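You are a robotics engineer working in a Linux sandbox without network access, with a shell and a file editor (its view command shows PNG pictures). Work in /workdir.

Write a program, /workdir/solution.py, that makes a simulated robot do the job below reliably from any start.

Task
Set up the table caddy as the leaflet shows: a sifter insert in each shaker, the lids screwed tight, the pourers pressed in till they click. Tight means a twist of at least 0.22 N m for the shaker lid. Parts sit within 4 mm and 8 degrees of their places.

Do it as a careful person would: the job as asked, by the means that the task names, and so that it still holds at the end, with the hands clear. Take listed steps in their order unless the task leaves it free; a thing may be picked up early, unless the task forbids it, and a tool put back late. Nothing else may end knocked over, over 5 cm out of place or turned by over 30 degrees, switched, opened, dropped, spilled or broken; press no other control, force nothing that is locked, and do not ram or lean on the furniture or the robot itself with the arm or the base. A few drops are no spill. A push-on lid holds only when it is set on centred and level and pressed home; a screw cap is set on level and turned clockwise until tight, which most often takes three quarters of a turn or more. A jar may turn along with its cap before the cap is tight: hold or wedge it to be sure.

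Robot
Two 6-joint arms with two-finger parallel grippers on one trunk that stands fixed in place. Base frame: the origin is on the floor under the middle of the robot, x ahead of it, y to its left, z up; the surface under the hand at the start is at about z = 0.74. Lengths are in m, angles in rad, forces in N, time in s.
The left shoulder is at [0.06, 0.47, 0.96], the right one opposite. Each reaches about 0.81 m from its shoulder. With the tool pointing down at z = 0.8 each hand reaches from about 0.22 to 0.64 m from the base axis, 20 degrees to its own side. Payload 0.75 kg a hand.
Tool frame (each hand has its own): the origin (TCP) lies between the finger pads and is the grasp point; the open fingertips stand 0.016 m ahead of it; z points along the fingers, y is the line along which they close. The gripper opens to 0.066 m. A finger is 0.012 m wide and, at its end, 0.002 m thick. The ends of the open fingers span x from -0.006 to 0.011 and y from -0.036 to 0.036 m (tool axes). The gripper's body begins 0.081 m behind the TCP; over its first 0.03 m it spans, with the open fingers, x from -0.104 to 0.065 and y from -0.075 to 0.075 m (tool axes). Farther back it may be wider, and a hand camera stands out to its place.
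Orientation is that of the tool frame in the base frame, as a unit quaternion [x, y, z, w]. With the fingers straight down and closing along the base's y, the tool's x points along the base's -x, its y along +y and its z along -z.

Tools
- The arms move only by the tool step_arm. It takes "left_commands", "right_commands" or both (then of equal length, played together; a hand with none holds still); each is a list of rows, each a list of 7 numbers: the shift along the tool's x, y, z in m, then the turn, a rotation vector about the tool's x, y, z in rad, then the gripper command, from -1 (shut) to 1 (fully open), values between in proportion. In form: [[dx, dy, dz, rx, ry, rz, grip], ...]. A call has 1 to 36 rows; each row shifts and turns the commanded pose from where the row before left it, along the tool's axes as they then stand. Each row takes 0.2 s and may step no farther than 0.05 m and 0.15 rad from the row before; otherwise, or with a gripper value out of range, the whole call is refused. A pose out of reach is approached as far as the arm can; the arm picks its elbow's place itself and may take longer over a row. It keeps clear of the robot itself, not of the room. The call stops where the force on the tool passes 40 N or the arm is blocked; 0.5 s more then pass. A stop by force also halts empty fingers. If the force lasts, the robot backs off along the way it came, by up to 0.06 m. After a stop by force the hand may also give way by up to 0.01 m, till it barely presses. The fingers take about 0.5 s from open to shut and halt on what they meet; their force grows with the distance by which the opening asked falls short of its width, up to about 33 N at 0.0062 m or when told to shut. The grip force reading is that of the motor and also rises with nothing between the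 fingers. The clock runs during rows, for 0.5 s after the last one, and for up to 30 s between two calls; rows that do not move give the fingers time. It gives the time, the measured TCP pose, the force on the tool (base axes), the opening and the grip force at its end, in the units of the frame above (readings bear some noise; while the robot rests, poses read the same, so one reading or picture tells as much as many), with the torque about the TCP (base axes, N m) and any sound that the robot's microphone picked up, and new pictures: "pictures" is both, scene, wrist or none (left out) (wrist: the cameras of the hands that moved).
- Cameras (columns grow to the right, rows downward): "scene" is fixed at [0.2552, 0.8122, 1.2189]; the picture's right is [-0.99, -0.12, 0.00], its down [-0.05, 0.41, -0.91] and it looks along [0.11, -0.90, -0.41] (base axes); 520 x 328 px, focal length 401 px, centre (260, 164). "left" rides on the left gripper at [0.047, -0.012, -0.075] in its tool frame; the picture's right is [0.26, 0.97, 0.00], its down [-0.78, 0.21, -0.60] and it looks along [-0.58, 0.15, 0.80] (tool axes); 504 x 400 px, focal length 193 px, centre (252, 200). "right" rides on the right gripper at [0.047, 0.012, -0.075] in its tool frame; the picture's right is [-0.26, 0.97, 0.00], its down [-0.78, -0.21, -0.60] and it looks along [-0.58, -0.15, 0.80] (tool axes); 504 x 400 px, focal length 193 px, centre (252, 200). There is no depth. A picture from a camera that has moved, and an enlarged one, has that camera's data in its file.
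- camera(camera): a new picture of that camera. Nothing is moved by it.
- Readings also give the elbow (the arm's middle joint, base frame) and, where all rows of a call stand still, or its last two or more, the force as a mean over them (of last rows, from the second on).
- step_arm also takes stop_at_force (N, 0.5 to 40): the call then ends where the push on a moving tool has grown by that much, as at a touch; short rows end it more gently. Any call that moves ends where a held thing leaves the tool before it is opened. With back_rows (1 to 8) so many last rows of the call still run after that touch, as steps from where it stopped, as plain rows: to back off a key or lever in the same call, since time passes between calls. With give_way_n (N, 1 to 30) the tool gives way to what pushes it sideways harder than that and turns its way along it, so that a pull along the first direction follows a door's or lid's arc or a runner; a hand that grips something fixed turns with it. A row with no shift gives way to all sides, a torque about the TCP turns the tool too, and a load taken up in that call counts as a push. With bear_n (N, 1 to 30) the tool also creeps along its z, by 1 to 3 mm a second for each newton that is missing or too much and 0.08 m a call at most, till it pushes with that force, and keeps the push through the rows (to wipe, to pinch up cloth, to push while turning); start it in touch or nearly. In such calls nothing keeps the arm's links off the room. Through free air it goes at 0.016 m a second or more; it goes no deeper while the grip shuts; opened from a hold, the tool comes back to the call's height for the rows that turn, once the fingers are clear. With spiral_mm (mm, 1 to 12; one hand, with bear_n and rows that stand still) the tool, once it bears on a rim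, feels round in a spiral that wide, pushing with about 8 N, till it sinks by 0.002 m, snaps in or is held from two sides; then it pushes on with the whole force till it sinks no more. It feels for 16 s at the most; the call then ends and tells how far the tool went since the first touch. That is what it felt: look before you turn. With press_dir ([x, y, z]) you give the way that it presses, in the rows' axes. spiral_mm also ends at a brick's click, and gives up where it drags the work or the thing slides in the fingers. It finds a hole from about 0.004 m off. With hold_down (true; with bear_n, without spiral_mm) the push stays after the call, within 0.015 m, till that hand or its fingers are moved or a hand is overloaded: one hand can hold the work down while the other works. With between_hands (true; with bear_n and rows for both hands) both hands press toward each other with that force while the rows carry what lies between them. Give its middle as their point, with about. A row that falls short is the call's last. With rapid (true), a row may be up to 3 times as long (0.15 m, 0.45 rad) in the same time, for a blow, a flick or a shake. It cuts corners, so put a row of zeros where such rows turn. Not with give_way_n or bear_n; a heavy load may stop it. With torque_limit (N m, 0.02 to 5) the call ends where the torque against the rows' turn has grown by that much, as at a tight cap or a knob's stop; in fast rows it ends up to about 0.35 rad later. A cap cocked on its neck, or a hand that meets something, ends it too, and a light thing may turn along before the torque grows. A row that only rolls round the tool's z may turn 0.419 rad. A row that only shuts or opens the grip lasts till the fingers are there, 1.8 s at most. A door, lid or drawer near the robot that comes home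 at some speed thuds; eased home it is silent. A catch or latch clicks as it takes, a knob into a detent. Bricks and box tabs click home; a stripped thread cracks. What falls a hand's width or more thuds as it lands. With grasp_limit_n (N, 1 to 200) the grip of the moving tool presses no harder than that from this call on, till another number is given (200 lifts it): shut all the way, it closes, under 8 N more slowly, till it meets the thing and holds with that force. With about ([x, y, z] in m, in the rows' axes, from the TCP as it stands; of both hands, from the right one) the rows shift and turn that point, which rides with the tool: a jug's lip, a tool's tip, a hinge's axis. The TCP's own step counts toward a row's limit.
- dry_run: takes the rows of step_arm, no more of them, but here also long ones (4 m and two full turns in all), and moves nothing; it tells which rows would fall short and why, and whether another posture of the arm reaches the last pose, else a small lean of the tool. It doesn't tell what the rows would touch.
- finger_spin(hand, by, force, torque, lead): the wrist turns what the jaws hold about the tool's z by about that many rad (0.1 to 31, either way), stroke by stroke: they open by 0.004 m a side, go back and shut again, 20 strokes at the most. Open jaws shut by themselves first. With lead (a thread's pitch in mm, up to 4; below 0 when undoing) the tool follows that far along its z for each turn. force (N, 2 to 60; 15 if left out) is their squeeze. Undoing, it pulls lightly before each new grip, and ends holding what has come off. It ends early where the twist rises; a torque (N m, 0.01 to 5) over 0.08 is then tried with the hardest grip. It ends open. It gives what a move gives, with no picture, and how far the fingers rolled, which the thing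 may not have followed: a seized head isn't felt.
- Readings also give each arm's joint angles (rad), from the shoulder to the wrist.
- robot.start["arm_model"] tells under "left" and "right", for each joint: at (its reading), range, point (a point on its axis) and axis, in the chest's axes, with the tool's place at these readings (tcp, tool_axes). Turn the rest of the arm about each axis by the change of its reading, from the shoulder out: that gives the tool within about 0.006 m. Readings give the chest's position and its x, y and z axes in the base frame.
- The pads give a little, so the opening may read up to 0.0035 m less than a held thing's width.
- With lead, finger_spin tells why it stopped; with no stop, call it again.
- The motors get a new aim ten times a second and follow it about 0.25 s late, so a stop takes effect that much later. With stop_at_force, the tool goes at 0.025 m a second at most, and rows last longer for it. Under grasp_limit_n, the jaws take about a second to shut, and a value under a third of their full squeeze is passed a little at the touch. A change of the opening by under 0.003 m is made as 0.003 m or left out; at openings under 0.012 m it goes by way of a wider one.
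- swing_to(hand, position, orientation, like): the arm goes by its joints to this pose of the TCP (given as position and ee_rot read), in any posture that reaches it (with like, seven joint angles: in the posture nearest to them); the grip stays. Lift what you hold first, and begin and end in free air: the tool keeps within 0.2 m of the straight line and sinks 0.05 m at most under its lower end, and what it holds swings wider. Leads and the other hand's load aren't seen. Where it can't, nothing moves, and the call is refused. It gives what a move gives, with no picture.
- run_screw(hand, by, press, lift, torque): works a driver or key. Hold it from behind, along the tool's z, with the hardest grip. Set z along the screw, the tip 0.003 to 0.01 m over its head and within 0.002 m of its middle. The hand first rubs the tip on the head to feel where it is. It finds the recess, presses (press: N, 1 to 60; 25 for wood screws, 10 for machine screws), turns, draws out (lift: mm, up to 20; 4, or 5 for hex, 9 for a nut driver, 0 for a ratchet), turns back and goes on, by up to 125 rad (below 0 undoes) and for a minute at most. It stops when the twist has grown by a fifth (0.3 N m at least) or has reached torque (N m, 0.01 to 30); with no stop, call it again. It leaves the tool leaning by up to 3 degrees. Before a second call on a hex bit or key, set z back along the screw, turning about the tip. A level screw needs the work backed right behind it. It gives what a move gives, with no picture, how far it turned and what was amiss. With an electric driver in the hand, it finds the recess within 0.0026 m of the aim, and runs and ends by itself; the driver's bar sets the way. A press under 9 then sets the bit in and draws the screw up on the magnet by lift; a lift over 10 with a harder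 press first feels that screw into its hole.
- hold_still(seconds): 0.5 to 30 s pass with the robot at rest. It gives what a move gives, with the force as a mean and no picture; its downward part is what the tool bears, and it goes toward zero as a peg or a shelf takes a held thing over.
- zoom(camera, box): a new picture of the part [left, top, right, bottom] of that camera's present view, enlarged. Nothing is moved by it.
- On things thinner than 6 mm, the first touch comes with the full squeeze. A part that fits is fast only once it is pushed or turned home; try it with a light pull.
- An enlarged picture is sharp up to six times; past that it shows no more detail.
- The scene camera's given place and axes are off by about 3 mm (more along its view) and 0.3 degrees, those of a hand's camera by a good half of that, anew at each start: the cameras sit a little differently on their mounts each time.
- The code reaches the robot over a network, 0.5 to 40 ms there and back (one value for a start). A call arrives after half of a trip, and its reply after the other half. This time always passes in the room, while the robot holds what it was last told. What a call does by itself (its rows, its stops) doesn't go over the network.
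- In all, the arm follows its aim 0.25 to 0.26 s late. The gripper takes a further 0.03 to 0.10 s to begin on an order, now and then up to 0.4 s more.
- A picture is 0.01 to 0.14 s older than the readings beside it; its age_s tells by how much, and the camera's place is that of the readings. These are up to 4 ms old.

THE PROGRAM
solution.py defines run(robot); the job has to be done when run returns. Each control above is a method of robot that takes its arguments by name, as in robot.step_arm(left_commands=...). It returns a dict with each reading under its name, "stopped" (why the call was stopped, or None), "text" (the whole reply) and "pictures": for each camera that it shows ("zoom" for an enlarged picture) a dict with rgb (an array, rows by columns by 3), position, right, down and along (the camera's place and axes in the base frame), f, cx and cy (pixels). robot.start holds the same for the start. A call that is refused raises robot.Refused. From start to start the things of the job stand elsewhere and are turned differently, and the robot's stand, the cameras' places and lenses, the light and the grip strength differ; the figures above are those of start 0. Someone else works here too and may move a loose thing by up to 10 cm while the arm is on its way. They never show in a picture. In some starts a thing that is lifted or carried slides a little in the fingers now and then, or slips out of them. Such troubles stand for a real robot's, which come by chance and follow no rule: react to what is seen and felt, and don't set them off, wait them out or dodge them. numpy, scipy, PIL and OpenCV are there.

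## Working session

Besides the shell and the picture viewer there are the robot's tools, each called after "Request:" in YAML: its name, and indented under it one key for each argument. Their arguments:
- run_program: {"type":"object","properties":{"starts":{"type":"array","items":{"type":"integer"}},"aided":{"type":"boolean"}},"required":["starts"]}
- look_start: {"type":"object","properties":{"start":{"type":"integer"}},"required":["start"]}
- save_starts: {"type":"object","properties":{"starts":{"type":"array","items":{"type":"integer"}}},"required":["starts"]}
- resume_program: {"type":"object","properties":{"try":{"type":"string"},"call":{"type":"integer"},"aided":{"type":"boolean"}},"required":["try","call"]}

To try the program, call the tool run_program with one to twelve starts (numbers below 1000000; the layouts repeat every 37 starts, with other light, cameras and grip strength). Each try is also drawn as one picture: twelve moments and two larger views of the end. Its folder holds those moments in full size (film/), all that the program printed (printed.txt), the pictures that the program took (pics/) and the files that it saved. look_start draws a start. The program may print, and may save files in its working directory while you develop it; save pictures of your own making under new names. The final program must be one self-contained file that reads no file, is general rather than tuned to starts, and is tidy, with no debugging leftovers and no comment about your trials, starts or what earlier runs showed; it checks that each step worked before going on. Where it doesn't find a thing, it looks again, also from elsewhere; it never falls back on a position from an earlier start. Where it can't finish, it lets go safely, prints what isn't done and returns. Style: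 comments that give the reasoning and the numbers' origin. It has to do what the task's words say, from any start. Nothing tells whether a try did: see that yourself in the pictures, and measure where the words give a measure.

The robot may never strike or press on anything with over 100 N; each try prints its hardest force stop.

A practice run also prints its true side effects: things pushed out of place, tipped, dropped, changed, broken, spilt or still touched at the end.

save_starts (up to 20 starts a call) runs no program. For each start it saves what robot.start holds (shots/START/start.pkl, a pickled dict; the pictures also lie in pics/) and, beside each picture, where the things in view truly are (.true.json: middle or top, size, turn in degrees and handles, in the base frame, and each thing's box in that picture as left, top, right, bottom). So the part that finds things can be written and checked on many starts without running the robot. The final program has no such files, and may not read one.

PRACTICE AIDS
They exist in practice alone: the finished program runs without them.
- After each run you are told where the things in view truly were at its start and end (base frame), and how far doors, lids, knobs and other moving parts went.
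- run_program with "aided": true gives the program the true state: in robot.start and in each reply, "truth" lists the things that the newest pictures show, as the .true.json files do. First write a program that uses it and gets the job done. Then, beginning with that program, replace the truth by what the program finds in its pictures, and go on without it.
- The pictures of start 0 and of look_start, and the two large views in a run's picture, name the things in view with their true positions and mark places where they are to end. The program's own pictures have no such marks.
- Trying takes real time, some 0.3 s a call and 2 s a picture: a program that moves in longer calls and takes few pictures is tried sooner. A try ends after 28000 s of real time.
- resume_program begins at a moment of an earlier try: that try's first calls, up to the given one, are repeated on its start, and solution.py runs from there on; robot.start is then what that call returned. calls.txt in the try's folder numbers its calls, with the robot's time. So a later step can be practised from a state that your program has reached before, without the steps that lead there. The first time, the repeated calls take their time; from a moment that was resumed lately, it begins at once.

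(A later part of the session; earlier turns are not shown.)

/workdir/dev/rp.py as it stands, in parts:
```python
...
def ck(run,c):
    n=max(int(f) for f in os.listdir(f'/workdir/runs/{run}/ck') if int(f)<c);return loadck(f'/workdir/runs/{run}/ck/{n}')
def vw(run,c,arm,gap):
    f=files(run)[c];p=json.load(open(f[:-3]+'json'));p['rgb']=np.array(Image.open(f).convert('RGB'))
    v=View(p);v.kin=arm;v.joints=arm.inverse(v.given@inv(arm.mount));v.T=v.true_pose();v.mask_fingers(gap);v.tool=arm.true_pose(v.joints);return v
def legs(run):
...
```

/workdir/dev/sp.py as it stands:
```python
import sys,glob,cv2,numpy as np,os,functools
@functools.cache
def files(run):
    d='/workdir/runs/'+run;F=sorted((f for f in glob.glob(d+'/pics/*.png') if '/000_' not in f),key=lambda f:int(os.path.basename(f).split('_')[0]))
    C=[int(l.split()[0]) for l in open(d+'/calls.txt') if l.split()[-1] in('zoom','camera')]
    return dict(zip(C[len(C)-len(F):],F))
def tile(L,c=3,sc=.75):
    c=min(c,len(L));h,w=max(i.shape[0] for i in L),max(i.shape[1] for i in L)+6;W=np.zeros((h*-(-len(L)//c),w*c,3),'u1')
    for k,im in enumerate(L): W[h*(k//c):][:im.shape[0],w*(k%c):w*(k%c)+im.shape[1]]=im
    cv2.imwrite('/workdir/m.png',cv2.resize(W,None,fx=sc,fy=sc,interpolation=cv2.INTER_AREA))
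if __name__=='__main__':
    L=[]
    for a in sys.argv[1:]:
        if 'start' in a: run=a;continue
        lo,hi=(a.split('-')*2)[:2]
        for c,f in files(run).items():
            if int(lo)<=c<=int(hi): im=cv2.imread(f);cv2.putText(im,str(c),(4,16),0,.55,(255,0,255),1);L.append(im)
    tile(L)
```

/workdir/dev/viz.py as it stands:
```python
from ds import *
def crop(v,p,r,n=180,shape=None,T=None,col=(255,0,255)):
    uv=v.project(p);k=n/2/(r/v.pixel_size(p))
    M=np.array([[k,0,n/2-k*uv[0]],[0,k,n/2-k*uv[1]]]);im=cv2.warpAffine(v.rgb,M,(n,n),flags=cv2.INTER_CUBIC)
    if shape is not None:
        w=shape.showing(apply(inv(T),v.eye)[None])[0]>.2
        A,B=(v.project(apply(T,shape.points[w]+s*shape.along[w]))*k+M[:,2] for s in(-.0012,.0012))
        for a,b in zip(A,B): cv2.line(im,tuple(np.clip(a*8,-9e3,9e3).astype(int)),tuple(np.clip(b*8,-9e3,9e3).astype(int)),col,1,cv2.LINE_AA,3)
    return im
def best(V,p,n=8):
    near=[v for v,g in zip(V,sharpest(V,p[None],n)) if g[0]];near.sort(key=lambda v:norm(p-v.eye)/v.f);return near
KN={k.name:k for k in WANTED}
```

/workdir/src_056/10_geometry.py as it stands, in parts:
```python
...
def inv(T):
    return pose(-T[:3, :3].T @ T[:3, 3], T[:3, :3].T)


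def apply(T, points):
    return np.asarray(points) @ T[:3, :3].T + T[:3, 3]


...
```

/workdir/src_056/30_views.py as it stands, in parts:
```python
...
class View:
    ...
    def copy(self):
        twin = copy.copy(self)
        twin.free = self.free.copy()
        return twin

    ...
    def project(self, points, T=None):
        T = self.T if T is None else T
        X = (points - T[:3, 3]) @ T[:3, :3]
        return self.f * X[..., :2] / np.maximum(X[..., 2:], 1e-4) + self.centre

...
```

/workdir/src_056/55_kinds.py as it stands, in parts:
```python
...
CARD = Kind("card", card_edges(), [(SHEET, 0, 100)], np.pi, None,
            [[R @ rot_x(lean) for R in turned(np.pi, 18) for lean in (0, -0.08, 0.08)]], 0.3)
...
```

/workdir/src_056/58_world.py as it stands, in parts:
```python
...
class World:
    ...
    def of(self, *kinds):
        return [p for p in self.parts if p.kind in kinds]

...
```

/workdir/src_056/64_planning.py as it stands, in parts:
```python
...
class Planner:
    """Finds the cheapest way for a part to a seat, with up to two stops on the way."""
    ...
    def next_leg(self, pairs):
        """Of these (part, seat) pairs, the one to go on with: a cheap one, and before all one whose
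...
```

View /workdir/m.png

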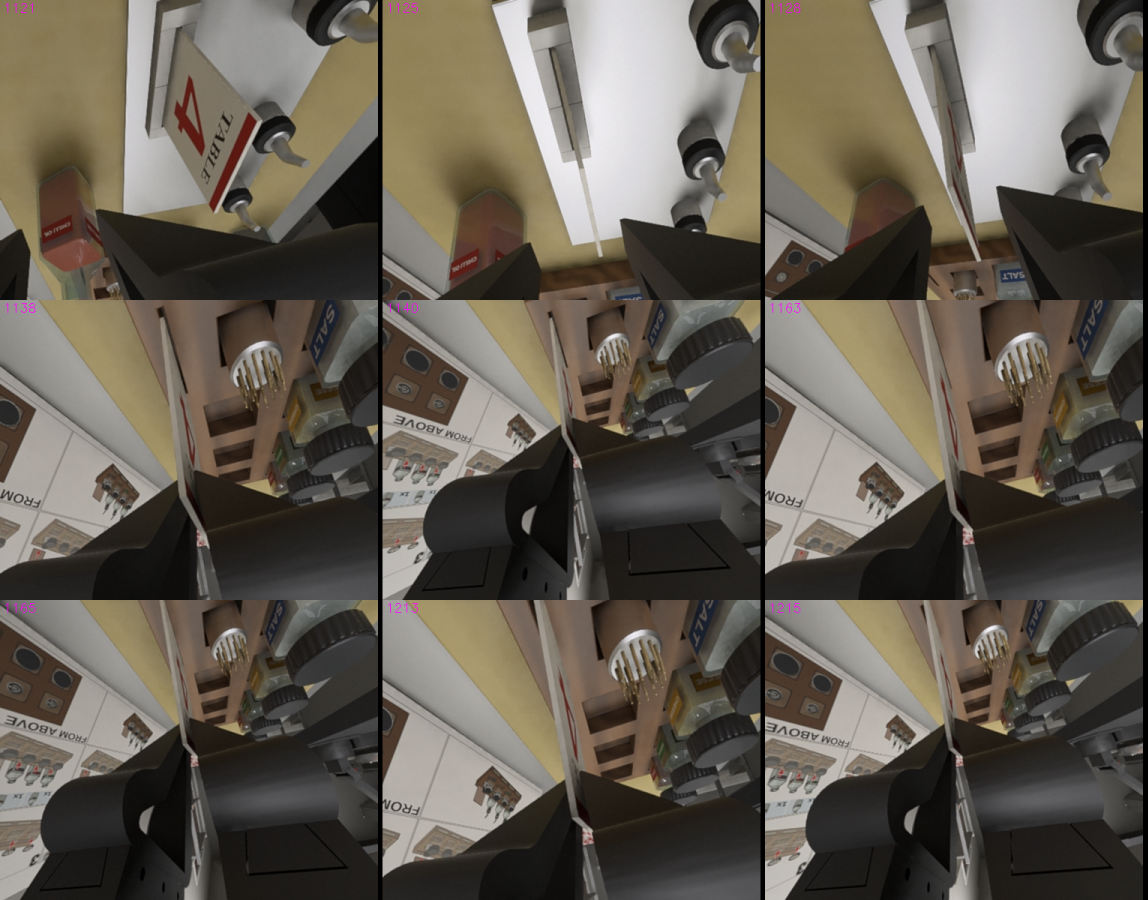

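```bash
cd /workdir/dev && export OMP_NUM_THREADS=1 OPENBLAS_NUM_THREADS=1 && grep -n "def card_edges" -A22 ../src/50_shapes.py; cat > t104.py <<'E'
from rp import *
import sys,glob
def case(run):
    L=[l for l in legs(run) if l['kind'] is CARD and l['seat']=='card'][0]
    job=ck(run,L['c']+1);arm=next(a for a in job.arms if a.name==L['arm']);w=job.world
    w.strayed=False
    leg=Planner(w,job.arms).next_leg([(w.of(CARD)[0],w.steps[4][0])])
    return L,job,arm,leg
out=[]
for run in sys.argv[1:]:
    L,job,arm,leg=case(run)
    cs=[e[0] for e in L['ev'] if e[1]=='held'][:3]
    for c in cs:
        v=vw(run,c,arm,.001);T=v.tool@inv(leg.hold)
        im=v.rgb[...,::-1].copy()
        P=apply(T,np.array([[-.028,0,0],[.028,0,0],[.028,0,.1],[-.028,0,.1]]))
        pts=np.vstack([np.linspace(a,b,30) for a,b in zip(P,np.roll(P,-1,0))]);pts=pts[apply(inv(v.T),pts)[:,2]>.01]
        for p in v.project(pts): cv2.circle(im,tuple(p.astype(int)),1,(255,0,255),-1)
        cv2.putText(im,f'{run[-3:]} {c} {L["lean"]}',(4,390),0,.55,(255,0,255),1);out.append(im)
tile(out)
E
python3 t104.py 056_start212 056_start208 056_start209 056_start213;  for r in ../runs/04[379]* ../runs/05[256]*; do awk -v r=$(basename $r) '/LEG/{f=($4=="card" && $0~/\] card \[/); if(f){lean=$9; n=0; s=""}} f&&/ dip /{n++; s=s" "$6} f&&/SEATED|TROUBLE/{print r, lean, n, substr(s,1,60); f=0}' $r/log.txt; done | awk '{c[$3]++; if ($3>4) print} END{for(k in c) printf "%s:%s ",k,c[k]; print ""}'
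```

```text
107:def card_edges():
108-    """The sheet above its holder, its red band, and the stem and the bar of its number."""
109-    return (wall(level(SHEET, 15), level(SHEET, 100), "mirror", 0.7, (False, False)) + face(level(SHEET, 100), "paper", 0.5)
110-            + marks(-28, 28, 93.2, 100, 1, 2, "red", 1.0)
111-            + marks(3.3, 11.5, 29.5, 72, 1, 2, "red", 1.0) + marks(-15.5, 15.5, 37, 43.5, 1, 2, "red", 1.0))
112-
113-
114-def pourer_edges():
115-    """Its plug, which is narrower at the foot; the collar and its cap; the spout, bent towards x."""
116-    knee, tip = (level(ring(radius, 8), 0) @ rot_y(bend).T + at
117-                 for radius, bend, at in [(3.5, 0.25, (0, 0, 47.7)), (2.5, 0.5, (8.2, 0, 63.7))])
118-    return (wall(level(ring(6.1, 12), 1), level(ring(8.1, 12), 5.6), "black", 1.0, (True, False))
119-            + tube(8.1, 5.6, 13, "black", count=12) + face(level(ring(6.1, 12), 1)[::-1], "black", 0.5)
120-            + tube(12.5, 18, 26.5, "black", 1.0, (True, False)) + disc(12.5, 27.5, "black")
121-            + face(level(ring(12.5), 18)[::-1], "black", 0.5)
122-            + disc(8.2, 30.2, "steel", count=12)
123-            + wall(level(ring(4.5, 8), 32), knee, "mirror", 0.5, (False, False))
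124-            + wall(knee, tip, "mirror", 0.5, (False, False)) + face(tip, "mirror"))
125-
126-
127-def caddy_edges():
128-    """The rim of its top and of each pocket."""
129-    def oblong(x, y, length, width):
043_start153 0.3 6  4.1 4.1 4.1 4.3 -0.7 -1.9
043_start154 0.6 6  -0.7 3.0 10.3 10.3 -0.9 1.7
047_start168 0.6 84  2.6 6.5 2.7 6.5 2.7 6.6 2.6 6.5 2.8 6.5 2.6 5.9 2.7 6.8 2.5
049_start173 0.45 6  3.0 2.9 6.9 3.0 2.9 -1.3
049_start175 0.45 6  3.7 4.9 3.5 3.3 0.4 0.4
052_start191 0.6 9  4.2 4.6 4.4 4.4 4.3 3.6 4.4 0.5 -0.2
055_start195 0.6 7  3.1 3.3 3.7 3.4 3.4 1.1 0.8
056_start212 0.45 45  8.3 7.8 7.7 7.4 6.7 6.5 6.7 6.2 5.6 8.2 7.6 7.5 7.8 7.8 7.5
056_start234 0.75 6  2.5 6.3 2.8 6.6 2.9 -0.4
2:54 3:5 4:2 6:5 7:1 9:1 45:1 84:1 
```

View /workdir/m.png

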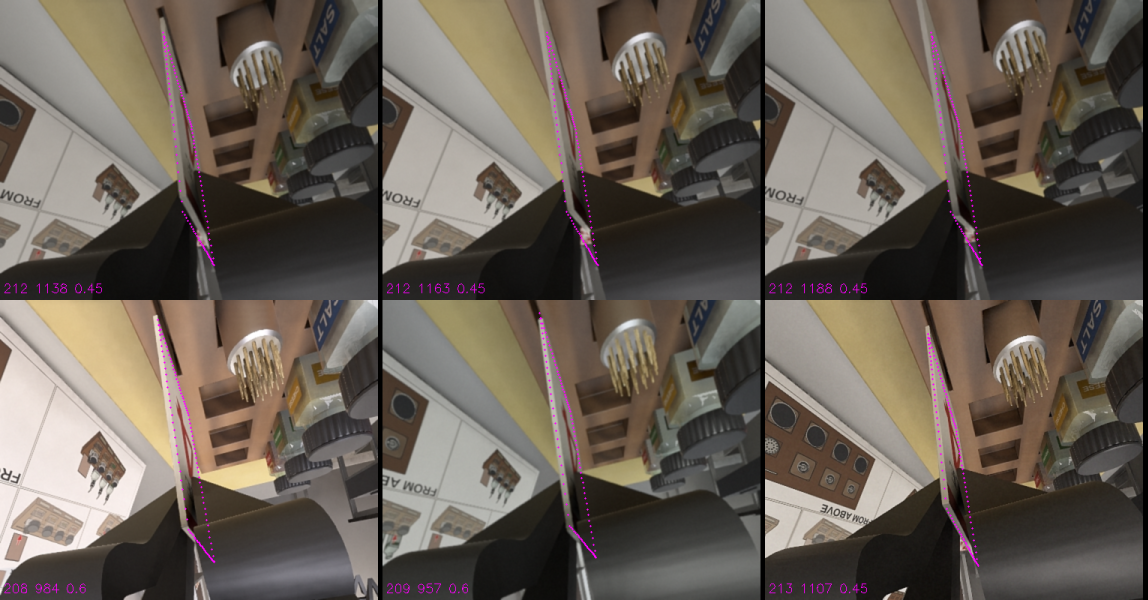

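```bash
cd /workdir && export OMP_NUM_THREADS=1 && awk '$1>=572 && $1<=1219' runs/056_start234/log.txt | grep -v " way \| ck cpu" | cut -c1-150 | head -70; python3 dev/sp.py 056_start234 589-613 618-622
```

```text
572 625 SEATED insert oregano 0.8465 [-0.9 0.2 1.3 0.5 -0.2 0.0]
572 625 LEG insert left 3.08 0.036 0.01227 0.3 [0.487 0.171 0.761] None [0.418 -0.036 0.782]
578 634 confirm insert 0.6392 [-1.1 0.2 0.5 0.0 -0.0 -0.0]
581 636 confirm insert 0.7858 [-0.1 0.0 -0.2 0.0 -0.0 0.0]
583 639 at [0.1 -0.8 0.6 -0.1 -0.2 -0.1]
585 641 grip 0.0346 0.036 [2.1 -1.4 0.7 -0.3 -0.2 0.1]
590 647 held 0.8224 [0.3 -0.5 -0.2 0.1 -0.6 -0.0] 0.0346
592 648 caddy 0.734 [0.7 0.3 -0.4 -0.1 -0.7 -0.0]
594 650 down [0.7 -1.2 0.3 -0.2 -0.3 -0.0]
600 655 confirm insert 0.8324 [2.4 -3.0 0.3 0.0 -0.0 -0.0]
600 655 LEG insert right 0.04 0.036 0.01227 0.3 [0.421 -0.039 0.788] cheese [0.509 -0.150 0.833]
606 666 confirm insert 0.8271 [-0.1 -0.1 0.5 0.0 0.0 -0.0]
609 669 confirm insert 0.8493 [0.0 0.1 -0.1 0.0 0.0 -0.0]
611 671 at [1.6 -3.1 3.1 0.9 0.2 -0.0]
613 673 at [0.0 3.7 -2.4 -0.4 -0.1 -0.0]
615 675 grip 0 0.036 [-0.7 5.9 2.9 0.5 -0.3 0.5]
615 675 TROUBLE the fingers missed the insert
649 730 still insert 0.4126
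649 730 faint insert 0.9214 [0.434 -0.051 0.790]
665 761 faint insert 0.8172 [0.394 -0.180 0.796]
678 782 faint insert 0.572 [0.382 0.111 0.761]
895 968 faint insert 0.6395 [0.374 0.039 0.759]
911 997 faint insert 0.6344 [0.371 0.257 0.755]
925 1022 found 19 ['insert']
925 1022 LEG insert left 3.08 0.036 0.01227 0.3 [0.389 0.302 0.761] None [0.418 -0.035 0.782]
929 1027 confirm insert 0.6875 [-1.7 0.2 -0.3 -0.0 0.0 0.0]
932 1030 confirm insert 0.7103 [0.0 0.2 -0.1 0.0 0.0 0.0]
934 1032 at [0.4 0.3 0.1 -0.0 -0.1 0.2]
936 1034 grip 0.0346 0.036 [-0.3 0.5 -0.5 0.1 0.1 -0.3]
942 1041 held 0.8256 [-0.8 -0.5 0.0 -0.2 -0.7 0.1] 0.0346
944 1042 caddy 0.7327 [1.6 2.0 -1.3 -0.2 -1.0 -0.6]
946 1044 down [5.0 -4.2 11.3 -1.2 -1.1 -0.1]
952 1049 confirm insert 0.5804 [3.3 -2.4 1.1 -0.0 -0.0 0.0]
952 1049 LEG insert right 0.04 0.036 0.01227 0.3 [0.428 -0.040 0.788] cheese [0.509 -0.149 0.833]
958 1060 confirm insert 0.6897 [0.1 -0.5 0.5 0.0 0.0 0.0]
961 1063 confirm insert 0.7519 [-0.2 0.0 0.3 0.0 0.0 0.0]
963 1065 at [0.1 0.5 -0.7 0.0 0.1 -0.1]
965 1067 grip 0.0348 0.036 [0.6 0.9 -1.3 0.0 -0.1 0.2]
971 1072 held 0.7811 [-0.7 0.3 -1.0 0.1 -0.4 -0.0] 0.0348
973 1073 caddy 0.8472 [-0.2 -0.1 -0.9 -0.1 -0.4 -0.2]
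975 1076  dip [0.9 1.7 1.6 0.4 -0.3 0.2] 3.782
977 1080  up [-3.5 -0.5 -2.7]
978 1081  in [0.8 0.6 -5.0] [-11.0, -10.4, 2.9]
984 1087 caddy 0.8002 [-0.7 0.2 0.3 -0.0 -0.2 -0.1]
986 1088 SEATED insert cheese 0.8515 [-1.1 0.6 1.4 0.2 -0.5 0.0]
1190 1254 faint insert 0.7033 [0.373 0.137 0.755]
1205 1283 faint insert 0.5616 [0.372 -0.198 0.755]
1219 1308 faint insert 0.5564 [0.914 -0.241 0.747]
1219 1308 TROUBLE no hand gets to see the place
1219 1308 LEG lid left 0.8823 0.046 0.012 0.6 [0.634 0.242 0.765] chilli flakes [0.371 -0.129 0.835]
```

View /workdir/m.png

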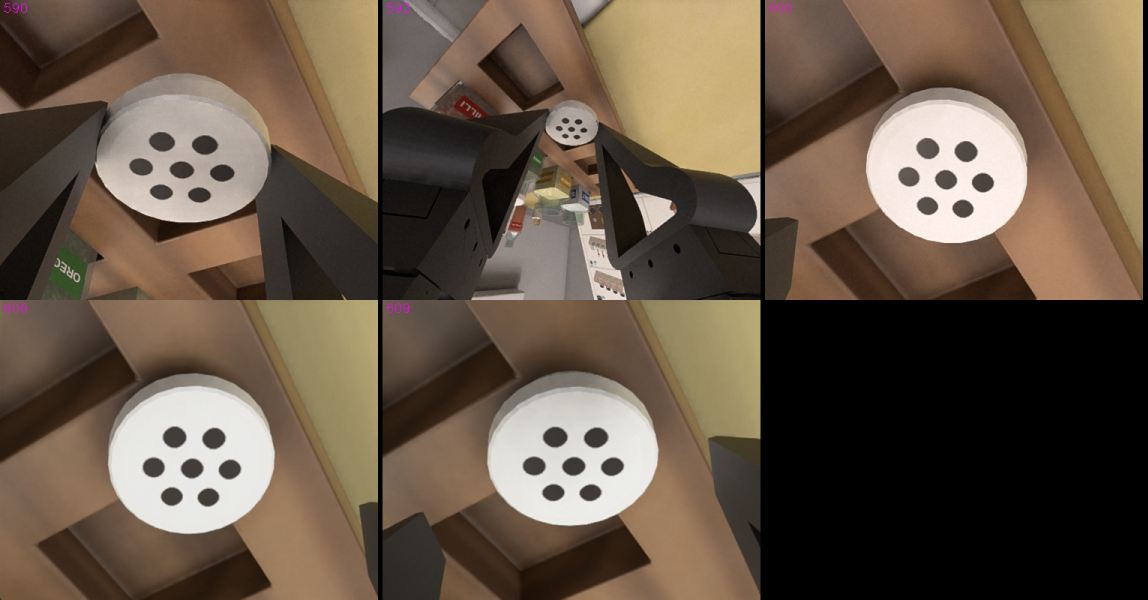

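```bash
cd /workdir/dev && export OMP_NUM_THREADS=1 OPENBLAS_NUM_THREADS=1 && cat > t105.py <<'E'
from rp import *
import glob
R=[]
for r in sorted(glob.glob('/workdir/runs/04[379]_*')+glob.glob('/workdir/runs/05[256]_*')):
    run=os.path.basename(r)
    for L in legs(run):
        ats=[np.array(e[2].split('[')[1].split(']')[0].split(),float) for e in L['ev'] if e[1]=='at']
        g=[e[2] for e in L['ev'] if e[1]=='grip']
        if not g: continue
        first=[e[0] for e in L['ev'] if e[1]=='grip'][0]
        ats=[np.array(e[2].split('[')[1].split(']')[0].split(),float) for e in L['ev'] if e[1]=='at' and e[0]<first]
        gap=float(g[0].split()[3]);gm=np.array(g[0].split('[')[1].split(']')[0].split(),float)
        tr=[e[2].split('TROUBLE')[1].strip()[:30] for e in L['ev'] if e[1]=='TROUBLE']
        R.append((L['kind'].name,run,L['c'],L['arm'],L['p'],ats,gap,gm,tr))
for k in ('insert','lid','pourer'):
    S=[x for x in R if x[0]==k];z=np.array([x[7][2] for x in S]);a=np.array([x[5][-1][:3] for x in S])
    print(k,len(S),'retries',sum(len(x[5])>1 for x in S),'grip z pct',np.percentile(z,[1,10,50,90,97,99]).round(1),'at sd',a.std(0).round(2),a.mean(0).round(2))
for x in R:
    if x[0]=='insert' and (x[7][2]>1.7 or x[6]<.03 or len(x[5])>1): print(x[1][1:3],x[1][-3:],x[2],x[3][0],x[4][:2],*[a[:3] for a in x[5]],x[6],x[7][:3],x[8][:1])
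E
python3 t105.py; cd ..; python3 dev/sp.py 056_start234 649-665
```

```text
insert 362 retries 5 grip z pct [-2.9 -1.2 -0.   0.9  1.5  2.2] at sd [0.79 0.97 0.74] [ 0.03  0.   -0.13]
lid 325 retries 5 grip z pct [-3.  -1.6 -0.3  0.9  1.7  2. ] at sd [1.36 1.12 0.94] [-0.01  0.05 -0.06]
pourer 240 retries 2 grip z pct [-1.6 -0.8  0.2  1.1  1.8  1.9] at sd [0.74 1.08 0.62] [-0.14 -0.12 -0.36]
43 153 536 l [0.462 0.07 ] [-2.2  7.7 -2.7] 0.0346 [ 6.2 -6.8  3.8] []
47 165 392 l [0.471 0.168] [-0.4 -0.6 -0.3] 0.0 [ 1.6 -1.8  1.3] ['the fingers missed the insert']
47 169 523 l [0.456 0.245] [-0.9 -0.3  0.7] 0.0 [ 2.  -0.8 -0.8] ['the fingers missed the insert']
52 188 453 l [0.553 0.173] [-2.7  3.7 -3. ] [ 1.8 -2.7  1.1] 0.0346 [-1.   0.7 -2.1] ['the insert sits badly']
52 188 503 r [0.569 0.01 ] [-0.5  3.7 -0.8] 0.0 [1.  3.7 3.2] ['the fingers missed the insert']
52 194 404 l [0.468 0.118] [-0.7 -3.5  3.3] [-0.   0.7 -0.9] 0.035 [ 0.4 -0.6  0.1] []
55 197 525 l [0.563 0.225] [-0.1  0.  -0.8] 0.0 [ 1.5 -0.5  0.4] ['the fingers missed the insert']
55 199 558 r [0.35  0.022] [-3.   2.9 -4.2] [ 0.6  1.2 -0.1] 0.0346 [-0.7  0.9 -0.4] []
55 203 388 l [0.419 0.13 ] [-1.5 -0.8 -1.9] 0.0347 [ 1.3 -0.5  2.3] []
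55 205 511 l [0.524 0.165] [ 1.3 -0.9 -0.5] 0.0 [ 0.3 -1.5 -0.3] ['the fingers missed the insert']
55 206 435 l [0.456 0.178] [ 0.5 -3.3  4.7] [ 0.9 -0.4 -0.6] 0.0346 [0.2 0.9 0.3] []
55 206 470 l [0.424 0.322] [-0.8 -0.2 -1.3] 0.0 [ 1.8 -0.7  2.2] ['the fingers missed the insert']
56 234 600 r [ 0.421 -0.039] [ 1.6 -3.1  3.1] [ 0.   3.7 -2.4] 0.0 [-0.7  5.9  2.9] ['the fingers missed the insert']
```

View /workdir/m.png

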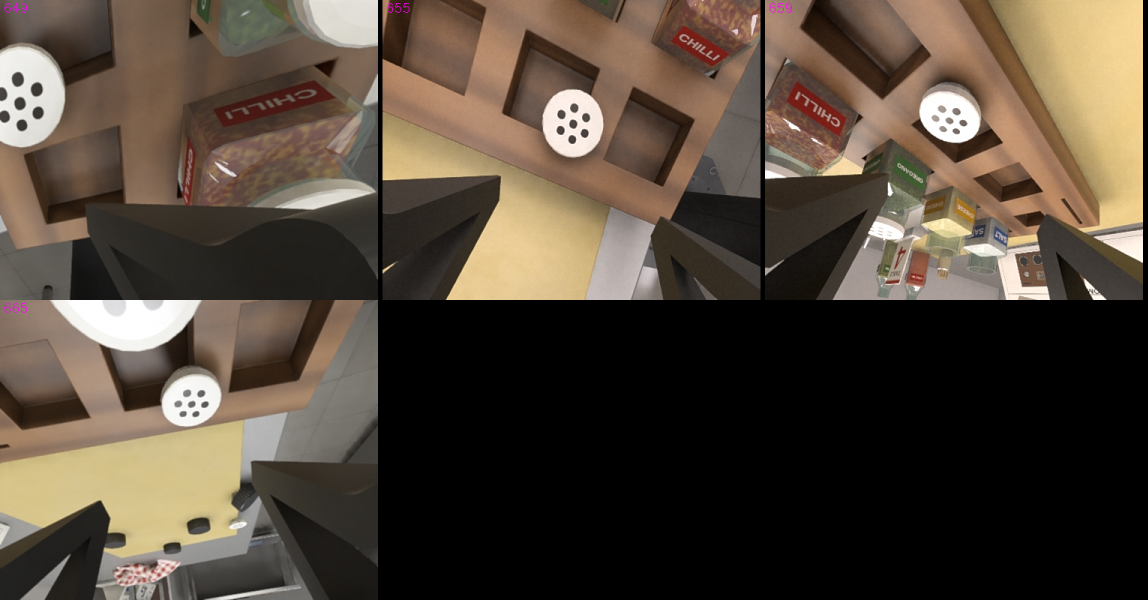

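```bash
cd /workdir && sed -n 1,247p src/60_finding.py; grep -h -A12 "fingers missed the insert" runs/047_start165/log.txt runs/047_start169/log.txt runs/055_start205/log.txt runs/055_start206/log.txt | grep -E "REFOUND|still"
```

```text
# ---------------------------------------------------------------- finding the parts
SEARCH_STEP = 0.007
FIXED = 1e-4  # a sigma that holds an unknown in its place


def tilt_play(kind, T):
    """How far a resting part may tilt about the base's x and y: the card about its foot, since its
    holder is wider than itself, and other parts only where they do not rest on a flat side."""
    leans = T[2, 2] < 0.99 and (kind is POURER or abs(T[2, 2]) > 0.1)
    free = abs(T[:2, 0]).round() if kind is CARD else np.full(2, leans)
    return np.maximum(0.08 * free, FIXED)


def resting(kind, R, places):
    """Poses with the part's middle over these places (x, y, level), its lowest point on the level."""
    poses = np.tile(pose(R=R), (len(places), 1, 1))
    poses[:, :3, 3] = places - np.r_[(R @ kind.middle)[:2], (kind.hull @ R[2]).min()]
    return poses


def hide(views, solids):
    """Takes what is already known out of the pictures, so that it is not found again as something else."""
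    for v in views:
        for corners in solids:
            if (apply(inv(v.T), corners)[:, 2] > 0.02).all():
                cv2.fillConvexPoly(v.free, cv2.convexHull(np.round(v.project(corners)).astype(np.int32)), 0)


def table_cells(board, near=None, far=0.0):
    """Places on the board and on the table round it, from its front edge and the wall on."""
    cells = apply(board, grid(np.arange(-0.21, 0.39, SEARCH_STEP), np.arange(-0.6, 0.6, SEARCH_STEP), [0])) * [1, 1, 0]
    return cells if near is None else cells[norm(cells[:, :2] - near[:2]) < far]


def places_for(kind, stance, world, cells):
    """The cells where a part may rest in this stance, each with the height of what bears it."""
    board, tray = past_edge(world.board, BOARD_SIZE, cells), past_edge(world.tray, TRAY_SIZE, cells)
    upright = stance[0][2, 2]
    if kind is CARD:  # it stands only in its holder
        return cells[tray < 0] + UP * TRAY_Z
    if kind in (LID, INSERT) and 0.1 < upright < 0.99:
        return cells[abs(board - 0.005) < 0.012] + UP * TABLE_Z
    board[past_edge(world.caddy, CADDY_SIZE, cells) < 0] = np.nan
    rim = 0.012 if kind is INSERT else 0  # the tray's white corners would pass for inserts
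    return np.vstack([cells[tray < -rim] + UP * TRAY_Z, cells[(board < 0.005) & (tray > rim)] + UP * BOARD_Z,
                      cells[board > 0] + UP * TABLE_Z])


def shows_holes(views, T):
    """From 0 to 1: how plainly an insert's seven holes show, each darker than the face round it."""
    holes = level(np.vstack([[0, 0], ring(8, 6)]), 12.6) / 1000
    face = level(np.vstack([ring(4.2, 6), ring(8, 12)[1::2], ring(14, 6)]), 12.6) / 1000
    best = 0.0
    for v, R in itertools.product(views, turned(np.pi / 3, 6)):
        if unit(apply(inv(T), v.eye))[2] > 0.4 and v.sees(apply(T, face)).all():
            dark, light = (v.colours(v.project(apply(T, points @ R)))[:, 2] for points in (holes, face))
            best = max(best, np.sort(light)[3] - dark.max())
    return min(best / 0.1, 1)


def shows_picks(views, T):
    """From -0.4 to 0.6: how plainly a pot's top shows the fine stripes of toothpicks."""
    middle, stripes = apply(T, UP * 0.053), []
    for v in views:
        uv = v.project(middle) + grid(span(0.009, 0.001), span(0.009, 0.001)) / v.pixel_size(middle)
        if sample(v.free, uv, True).mean() > 0.9:
            light = v.colours(uv)[:, 2].reshape(19, 19)
            stripes.append(np.median(abs(light - cv2.blur(light, (5, 5)))))
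    return min(np.median(stripes) / 0.05, 1) - 0.4 if stripes else 0.0


def spout_turned(views, T, margin):
    """A standing pourer's heading shows only in the thin end of its spout, which stands out from
    what lies on both sides of it, and in its bright tip. Returns the pose at the heading that shows
    best, if that beats the present one by this factor."""
    turns, along = np.arange(120) * np.pi / 60, np.array([0.45, 0.6, 0.75, 0.9, 1])
    spouts = apply(T, np.c_[0.0082 * along, 0 * along, 0.0477 + 0.016 * along] @ rot_z(-turns))
    total, count = 0, 0.5
    for v in views:
        uv, size = v.project(spouts), v.pixel_size(spouts[0, 0])
        radius, blur = (0.0035 - 0.001 * along[:, None]) / size, max(1.2, 0.0007 / size)
        across = unit(uv[:, -1:] - uv[:, :1])[..., ::-1] * [1, -1]
        steps = [norm(v.colours(uv + side * across * (radius + blur)) - v.colours(uv + side * across * (radius - blur)))
                 for side in (1, -1)]
        tip = v.colours(uv[:, -1:])[..., 2] - v.colours(uv[:, -1:] + ring(radius[-1] + blur, 8))[..., 2]
        seen = v.sees(spouts).all(1)
        total += seen * (np.minimum(*steps)[:, :-1].clip(0, 0.3).mean(1) + tip.clip(0, 0.3).mean(1) / 2)
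        count += seen
    scores = total / count
    scores += (np.roll(scores, 1) + np.roll(scores, -1)) / 2
    return T @ pose(R=rot_z(turns[scores.argmax()])) if scores.max() > margin * scores[abs(wrap(turns)) < 0.1].max() else T


def nearest_views(views, place):
    return views and [v for v, good in zip(views, sharpest(views, place[None], 8)) if good[0]]


def verdict(kind, views, T):
    """How well a part shows at a pose, on the scale of kind.sure."""
    match = kind.shapes(T)[0].match(views, T[None], 0.002)[0]
    match *= 0.93 if tilt_play(kind, T).max() > FIXED else 1  # a leaning part fits more easily
    detail = {INSERT: shows_holes, POT: shows_picks}.get(kind)  # white and steel have a faint outline
    return match + (0.2 * detail(views, T) if detail else 0)


def polish(kind, views, T, far, turn, step):
    """The best pose on a fine grid near T, then fitted to the edges; with its match first."""
    middle, shape = apply(T, kind.middle), kind.shapes(T)[0]
    views = nearest_views(views, middle)
    if not views:
        return 0.0, T
    shifts = grid(span(far, step), span(far, step), [0])
    poses = np.vstack([np.tile(pose(middle, rot_z(yaw)) @ pose(-middle) @ T, (len(shifts), 1, 1)) for yaw in span(turn, 0.08)])
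    poses[:, :3, 3] += np.tile(shifts, (len(poses) // len(shifts), 1))
    T = poses[shape.match(views, poses, 1.3 * step).argmax()]
    T = shape.fit(views, T, [0.004, 0.004, 0.0004 if kind is CARD else 0.002, *tilt_play(kind, T), 0.06 if turn else FIXED])
    if kind is POURER and T[2, 2] > 0.99:
        T = spout_turned(views, T, 1)
    return verdict(kind, views, T), T


def settle(kind, views, T):
    """Like polish, for a part that may lie any way: among ever closer scattered poses."""
    views, chance = nearest_views(views, apply(T, kind.middle)), np.random.default_rng(0)
    if not views:
        return 0.0, T
    for size in (1, 0.7, 0.4, 0.25):
        twists = chance.normal(size=(1500, 6)) * size * [0.004, 0.004, 0.004, 0.12, 0.12, 0.25]
        poses = T @ pose(kind.middle + twists[:, :3], Rotation.from_rotvec(twists[:, 3:]).as_matrix()) @ pose(-kind.middle)
        T = poses[kind.shape.match(views, poses, 0.0015 + 0.0025 * size).argmax()]
    T = kind.shape.fit(views, T, [0.002] * 3 + [0.04] * 3, (0.002, 0.001))
    if T[2, 2] > 0.99:  # it simply stands
        T = flat_pose(*T[:2, 3], heading(T[:, 0]), T[2, 3])
    return verdict(kind, views, T), T


def best_few(kind, views, poses, count):
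    """Of many poses the likeliest few, each at another place."""
    if not len(poses):
        return
    shape, outline = kind.shapes(poses[-1])
    poses = poses[np.argsort(-outline.match(views, poses, 0.004, 4))[:150 * count]]
    scores = shape.match(views, poses, 0.004)
    middles = poses[:, :3, :3] @ kind.middle + poses[:, :3, 3]
    for _ in range(count):
        k = scores.argmax()
        if scores[k] > 0.1:
            yield poses[k]
        scores[norm(middles - middles[k]) < 0.025] = 0


def sightings(kind, stance, views, places, count):
    """The best few places for one stance, as (match, pose)."""
    return [polish(kind, views, T, 0.005, 0.16 * (len(stance) > 1), 0.0025)
            for T in best_few(kind, views, np.vstack([resting(kind, R, places) for R in stance]), count)]


def tumbled(kind, world, cells):
    """The poses in which a part may have come to rest over these cells: at any angle, on whatever
    is there, and borne on both sides of its middle."""
    heights, poses = world.heights(), []
    ground = np.where(world.pockets() & (heights.plain < CADDY_Z + 0.001), CADDY_Z - POCKET_DEPTH, heights.plain)
    rolls = turned(kind.period, 1 + 2 * bool(kind.period) + 2 * (kind is POURER))
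    for tilt in np.arange(8) * np.pi / 12:
        for R in (R @ roll for R in tilted(tilt, 1 + int(21 * np.sin(tilt))) for roll in rolls):
            body = (kind.body - kind.middle) @ R.T
            under = heights.cells(cells[:, :1] + body[:, 0], cells[:, 1:2] + body[:, 1])
            z = (ground[under] - body[:, 2]).max(1, keepdims=True)
            bears, along = heights.wide[1][under] > z + body[:, 2] - 0.2 * kind.radius, body[:, :2] @ R[:2, 2]
            stays = bears[:, along >= 0].any(1) & bears[:, along <= 0].any(1) & (z[:, 0] < CADDY_Z + kind.radius)
            poses.append(pose(np.c_[cells[:, :2], z][stays] - R @ kind.middle, R))
    return np.vstack(poses)


def look_round(kind, views, world, middle, far):
    """The best (match, pose) in any stance within `far` of a place."""
    cells = grid(span(far, SEARCH_STEP), span(far, SEARCH_STEP), [0]) + middle * [1, 1, 0]
    found = [f for stance in kind.stances
             for f in sightings(kind, stance, views, places_for(kind, stance, world, cells), 1)]
    return max(found, key=lambda f: f[0], default=(0.0, None))


def right_way_round(kind, views, world, match, T):
    """A lying part looks much the same turned about its label, or about the middle of its wall.
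    What has toppled off the board most often points away from it."""
    if abs(T[2, 2]) > 0.1 or kind not in BOTTLES + [POT]:
        return match, T
    plain = kind.shape.paints == (kind.key or "mirror")
    centre = apply(T, kind.shape.points[plain].mean(0))
    other = polish(kind, views, pose(centre, rot_z(np.pi)) @ pose(-centre) @ T, 0.005, 0.08, 0.0025)
    outward = np.diff(past_edge(world.board, BOARD_SIZE, centre + np.outer([0, 0.01], T[:3, 2])))[0] / 0.01
    keep = match + 0.1 * outward * (T[2, 3] < BOARD_Z + 0.016) > other[0]
    return max(match, other[0]), T if keep else other[1]


def find_tray(views, world):
    """The tray is the one large patch on the board that is neither yellow nor wood."""
    grey = from_above(views, [~np.logical_or(*board_and_wood(v)) for v in views], TRAY_Z)
    cells = level(TABLE_CORNER + 0.004 * np.argwhere(grey >= 0), 0)
    grey *= (past_edge(world.board, BOARD_SIZE, cells) < -0.01).reshape(grey.shape)
    tray = best_box(grey, TRAY_SIZE, span(np.pi / 2, 0.04))
    return None if tray is None else flat_pose(*tray, TRAY_Z)


def find_leaflet(views, world):
    """It stands behind the board and faces the robot."""
    poses = np.array([world.board @ flat_pose(*t, TABLE_Z - BOARD_Z)
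                      for t in grid(np.arange(0.16, 0.3, 0.008), span(0.2, 0.008), span(0.24, 0.04))])
    return LEAFLET.fit(views, poses[LEAFLET.match(views, poses, 0.006).argmax()],
                       [0.005, 0.005, FIXED, FIXED, FIXED, 0.03], (0.006, 0.003))


def find_parts(views, world, near=None, far=0.0, share=1.0):
    """Adds the parts that the world still lacks, if they reach this share of a sure match.
    Returns faint sightings of any not found.

    Standing parts on the board come first, being quick to find; the search widens for the rest.
    Near a given place it also takes in parts that lean on something or lie on the caddy."""
    views, cells, faint = [v.copy() for v in views], table_cells(world.board, near, far), []
    hide(views, [s for p in world.parts for s in p.solids] + [world.caddy_solid()] * (near is None)
         + [apply(world.leaflet, on_leaflet(-212, 212, 0, 303) / 1000)])
    for wide, kind in itertools.product((False, True)[near is not None:], world.lacking):
        missing = WANTED[kind] - len(world.of(kind))
        some = cells if wide else cells[past_edge(world.board, BOARD_SIZE, cells) < 0.01]
        if not (missing and len(some) and views):
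            continue
        seen = [f for stance in kind.stances[:None if wide else 1]
                for f in sightings(kind, stance, views, places_for(kind, stance, world, some), missing + 1)]
        if wide and near is not None:
            seen += [settle(kind, views, T) for T in best_few(kind, views, tumbled(kind, world, some), missing + 2)]
        for match, T in sorted(seen, key=lambda f: -f[0]):
            middle = apply(T, kind.middle)
            if not missing or match < 0.5 * kind.sure or not any(v.sees(middle) for v in views):
                continue
            match, T = right_way_round(kind, views, world, *max(
                polish(kind, views, T, 0, 0, 0.002), look_round(kind, views, world, middle, 0.007), key=lambda f: f[0]))
            if any(look_round(rival, views, world, middle, 0.035)[0] > match for rival in world.lacking
                   if kind.key and rival.key == kind.key and rival is not kind):
                continue  # a part of the other bottle with a label of this colour
            if match > kind.sure * share if wide else match > kind.sure and T[2, 2] > 0.99:
                world.parts.append(Part(kind, T))
                world.parts[-1].match = match  #D
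                hide(views, world.parts[-1].solids)
                missing -= 1
            elif wide and all(other is not kind or norm(place - middle) > 0.025 for _, other, place in faint):
                faint.append((match / kind.sure, kind, middle))
    return sorted((f for f in faint if f[1] in world.lacking), key=lambda f: -f[0])
433 414 still insert 0.001847
445 436 REFOUND insert [0.569 0.172 0.761] [0.099 0.004 -0.000] 1
562 614 still insert 0.000251
574 635 REFOUND insert [0.523 0.225 0.761] [0.066 -0.020 0.001] 1
550 610 still insert 8.045e-05
562 630 REFOUND insert [0.569 0.176 0.761] [0.044 0.011 -0.000] 1
510 502 still insert 0.05263
523 524 REFOUND insert [0.461 0.324 0.759] [0.036 0.002 0.000] 1
```

```bash
cd /workdir && wc -l src/*.py && cat build.py
```

```text
   115 src/10_geometry.py
    80 src/20_kinematics.py
   194 src/25_arm.py
   141 src/30_views.py
   189 src/40_calibration.py
   268 src/50_shapes.py
    89 src/55_kinds.py
   174 src/58_world.py
   247 src/60_finding.py
   137 src/61_watching.py
   153 src/62_hand.py
    62 src/63_routes.py
   279 src/64_planning.py
   692 src/70_job.py
  2820 total
import glob,sys,re
def build(out='solution.py',dev=True,resume=None,extra=()):
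    s='\n\n'.join(open(f).read() for f in sorted(glob.glob('/workdir/src/*.py')))
    if dev: s+='\n\n'+open('/workdir/dev/dev.py').read().replace('RESUME=None','RESUME=%r'%resume)+''.join(open(f).read() for f in extra)
    else: s=''.join(l for l in s.splitlines(True) if not l.rstrip().endswith('#D'))
    open('/workdir/'+out,'w').write(s)
if __name__=='__main__':
    build('dev/sol.py');a=sys.argv[1:]
    build('solution.py',a!=['final'],next((x for x in a if '/ck/' in x),None),[x for x in a if x.endswith('.py')])
```

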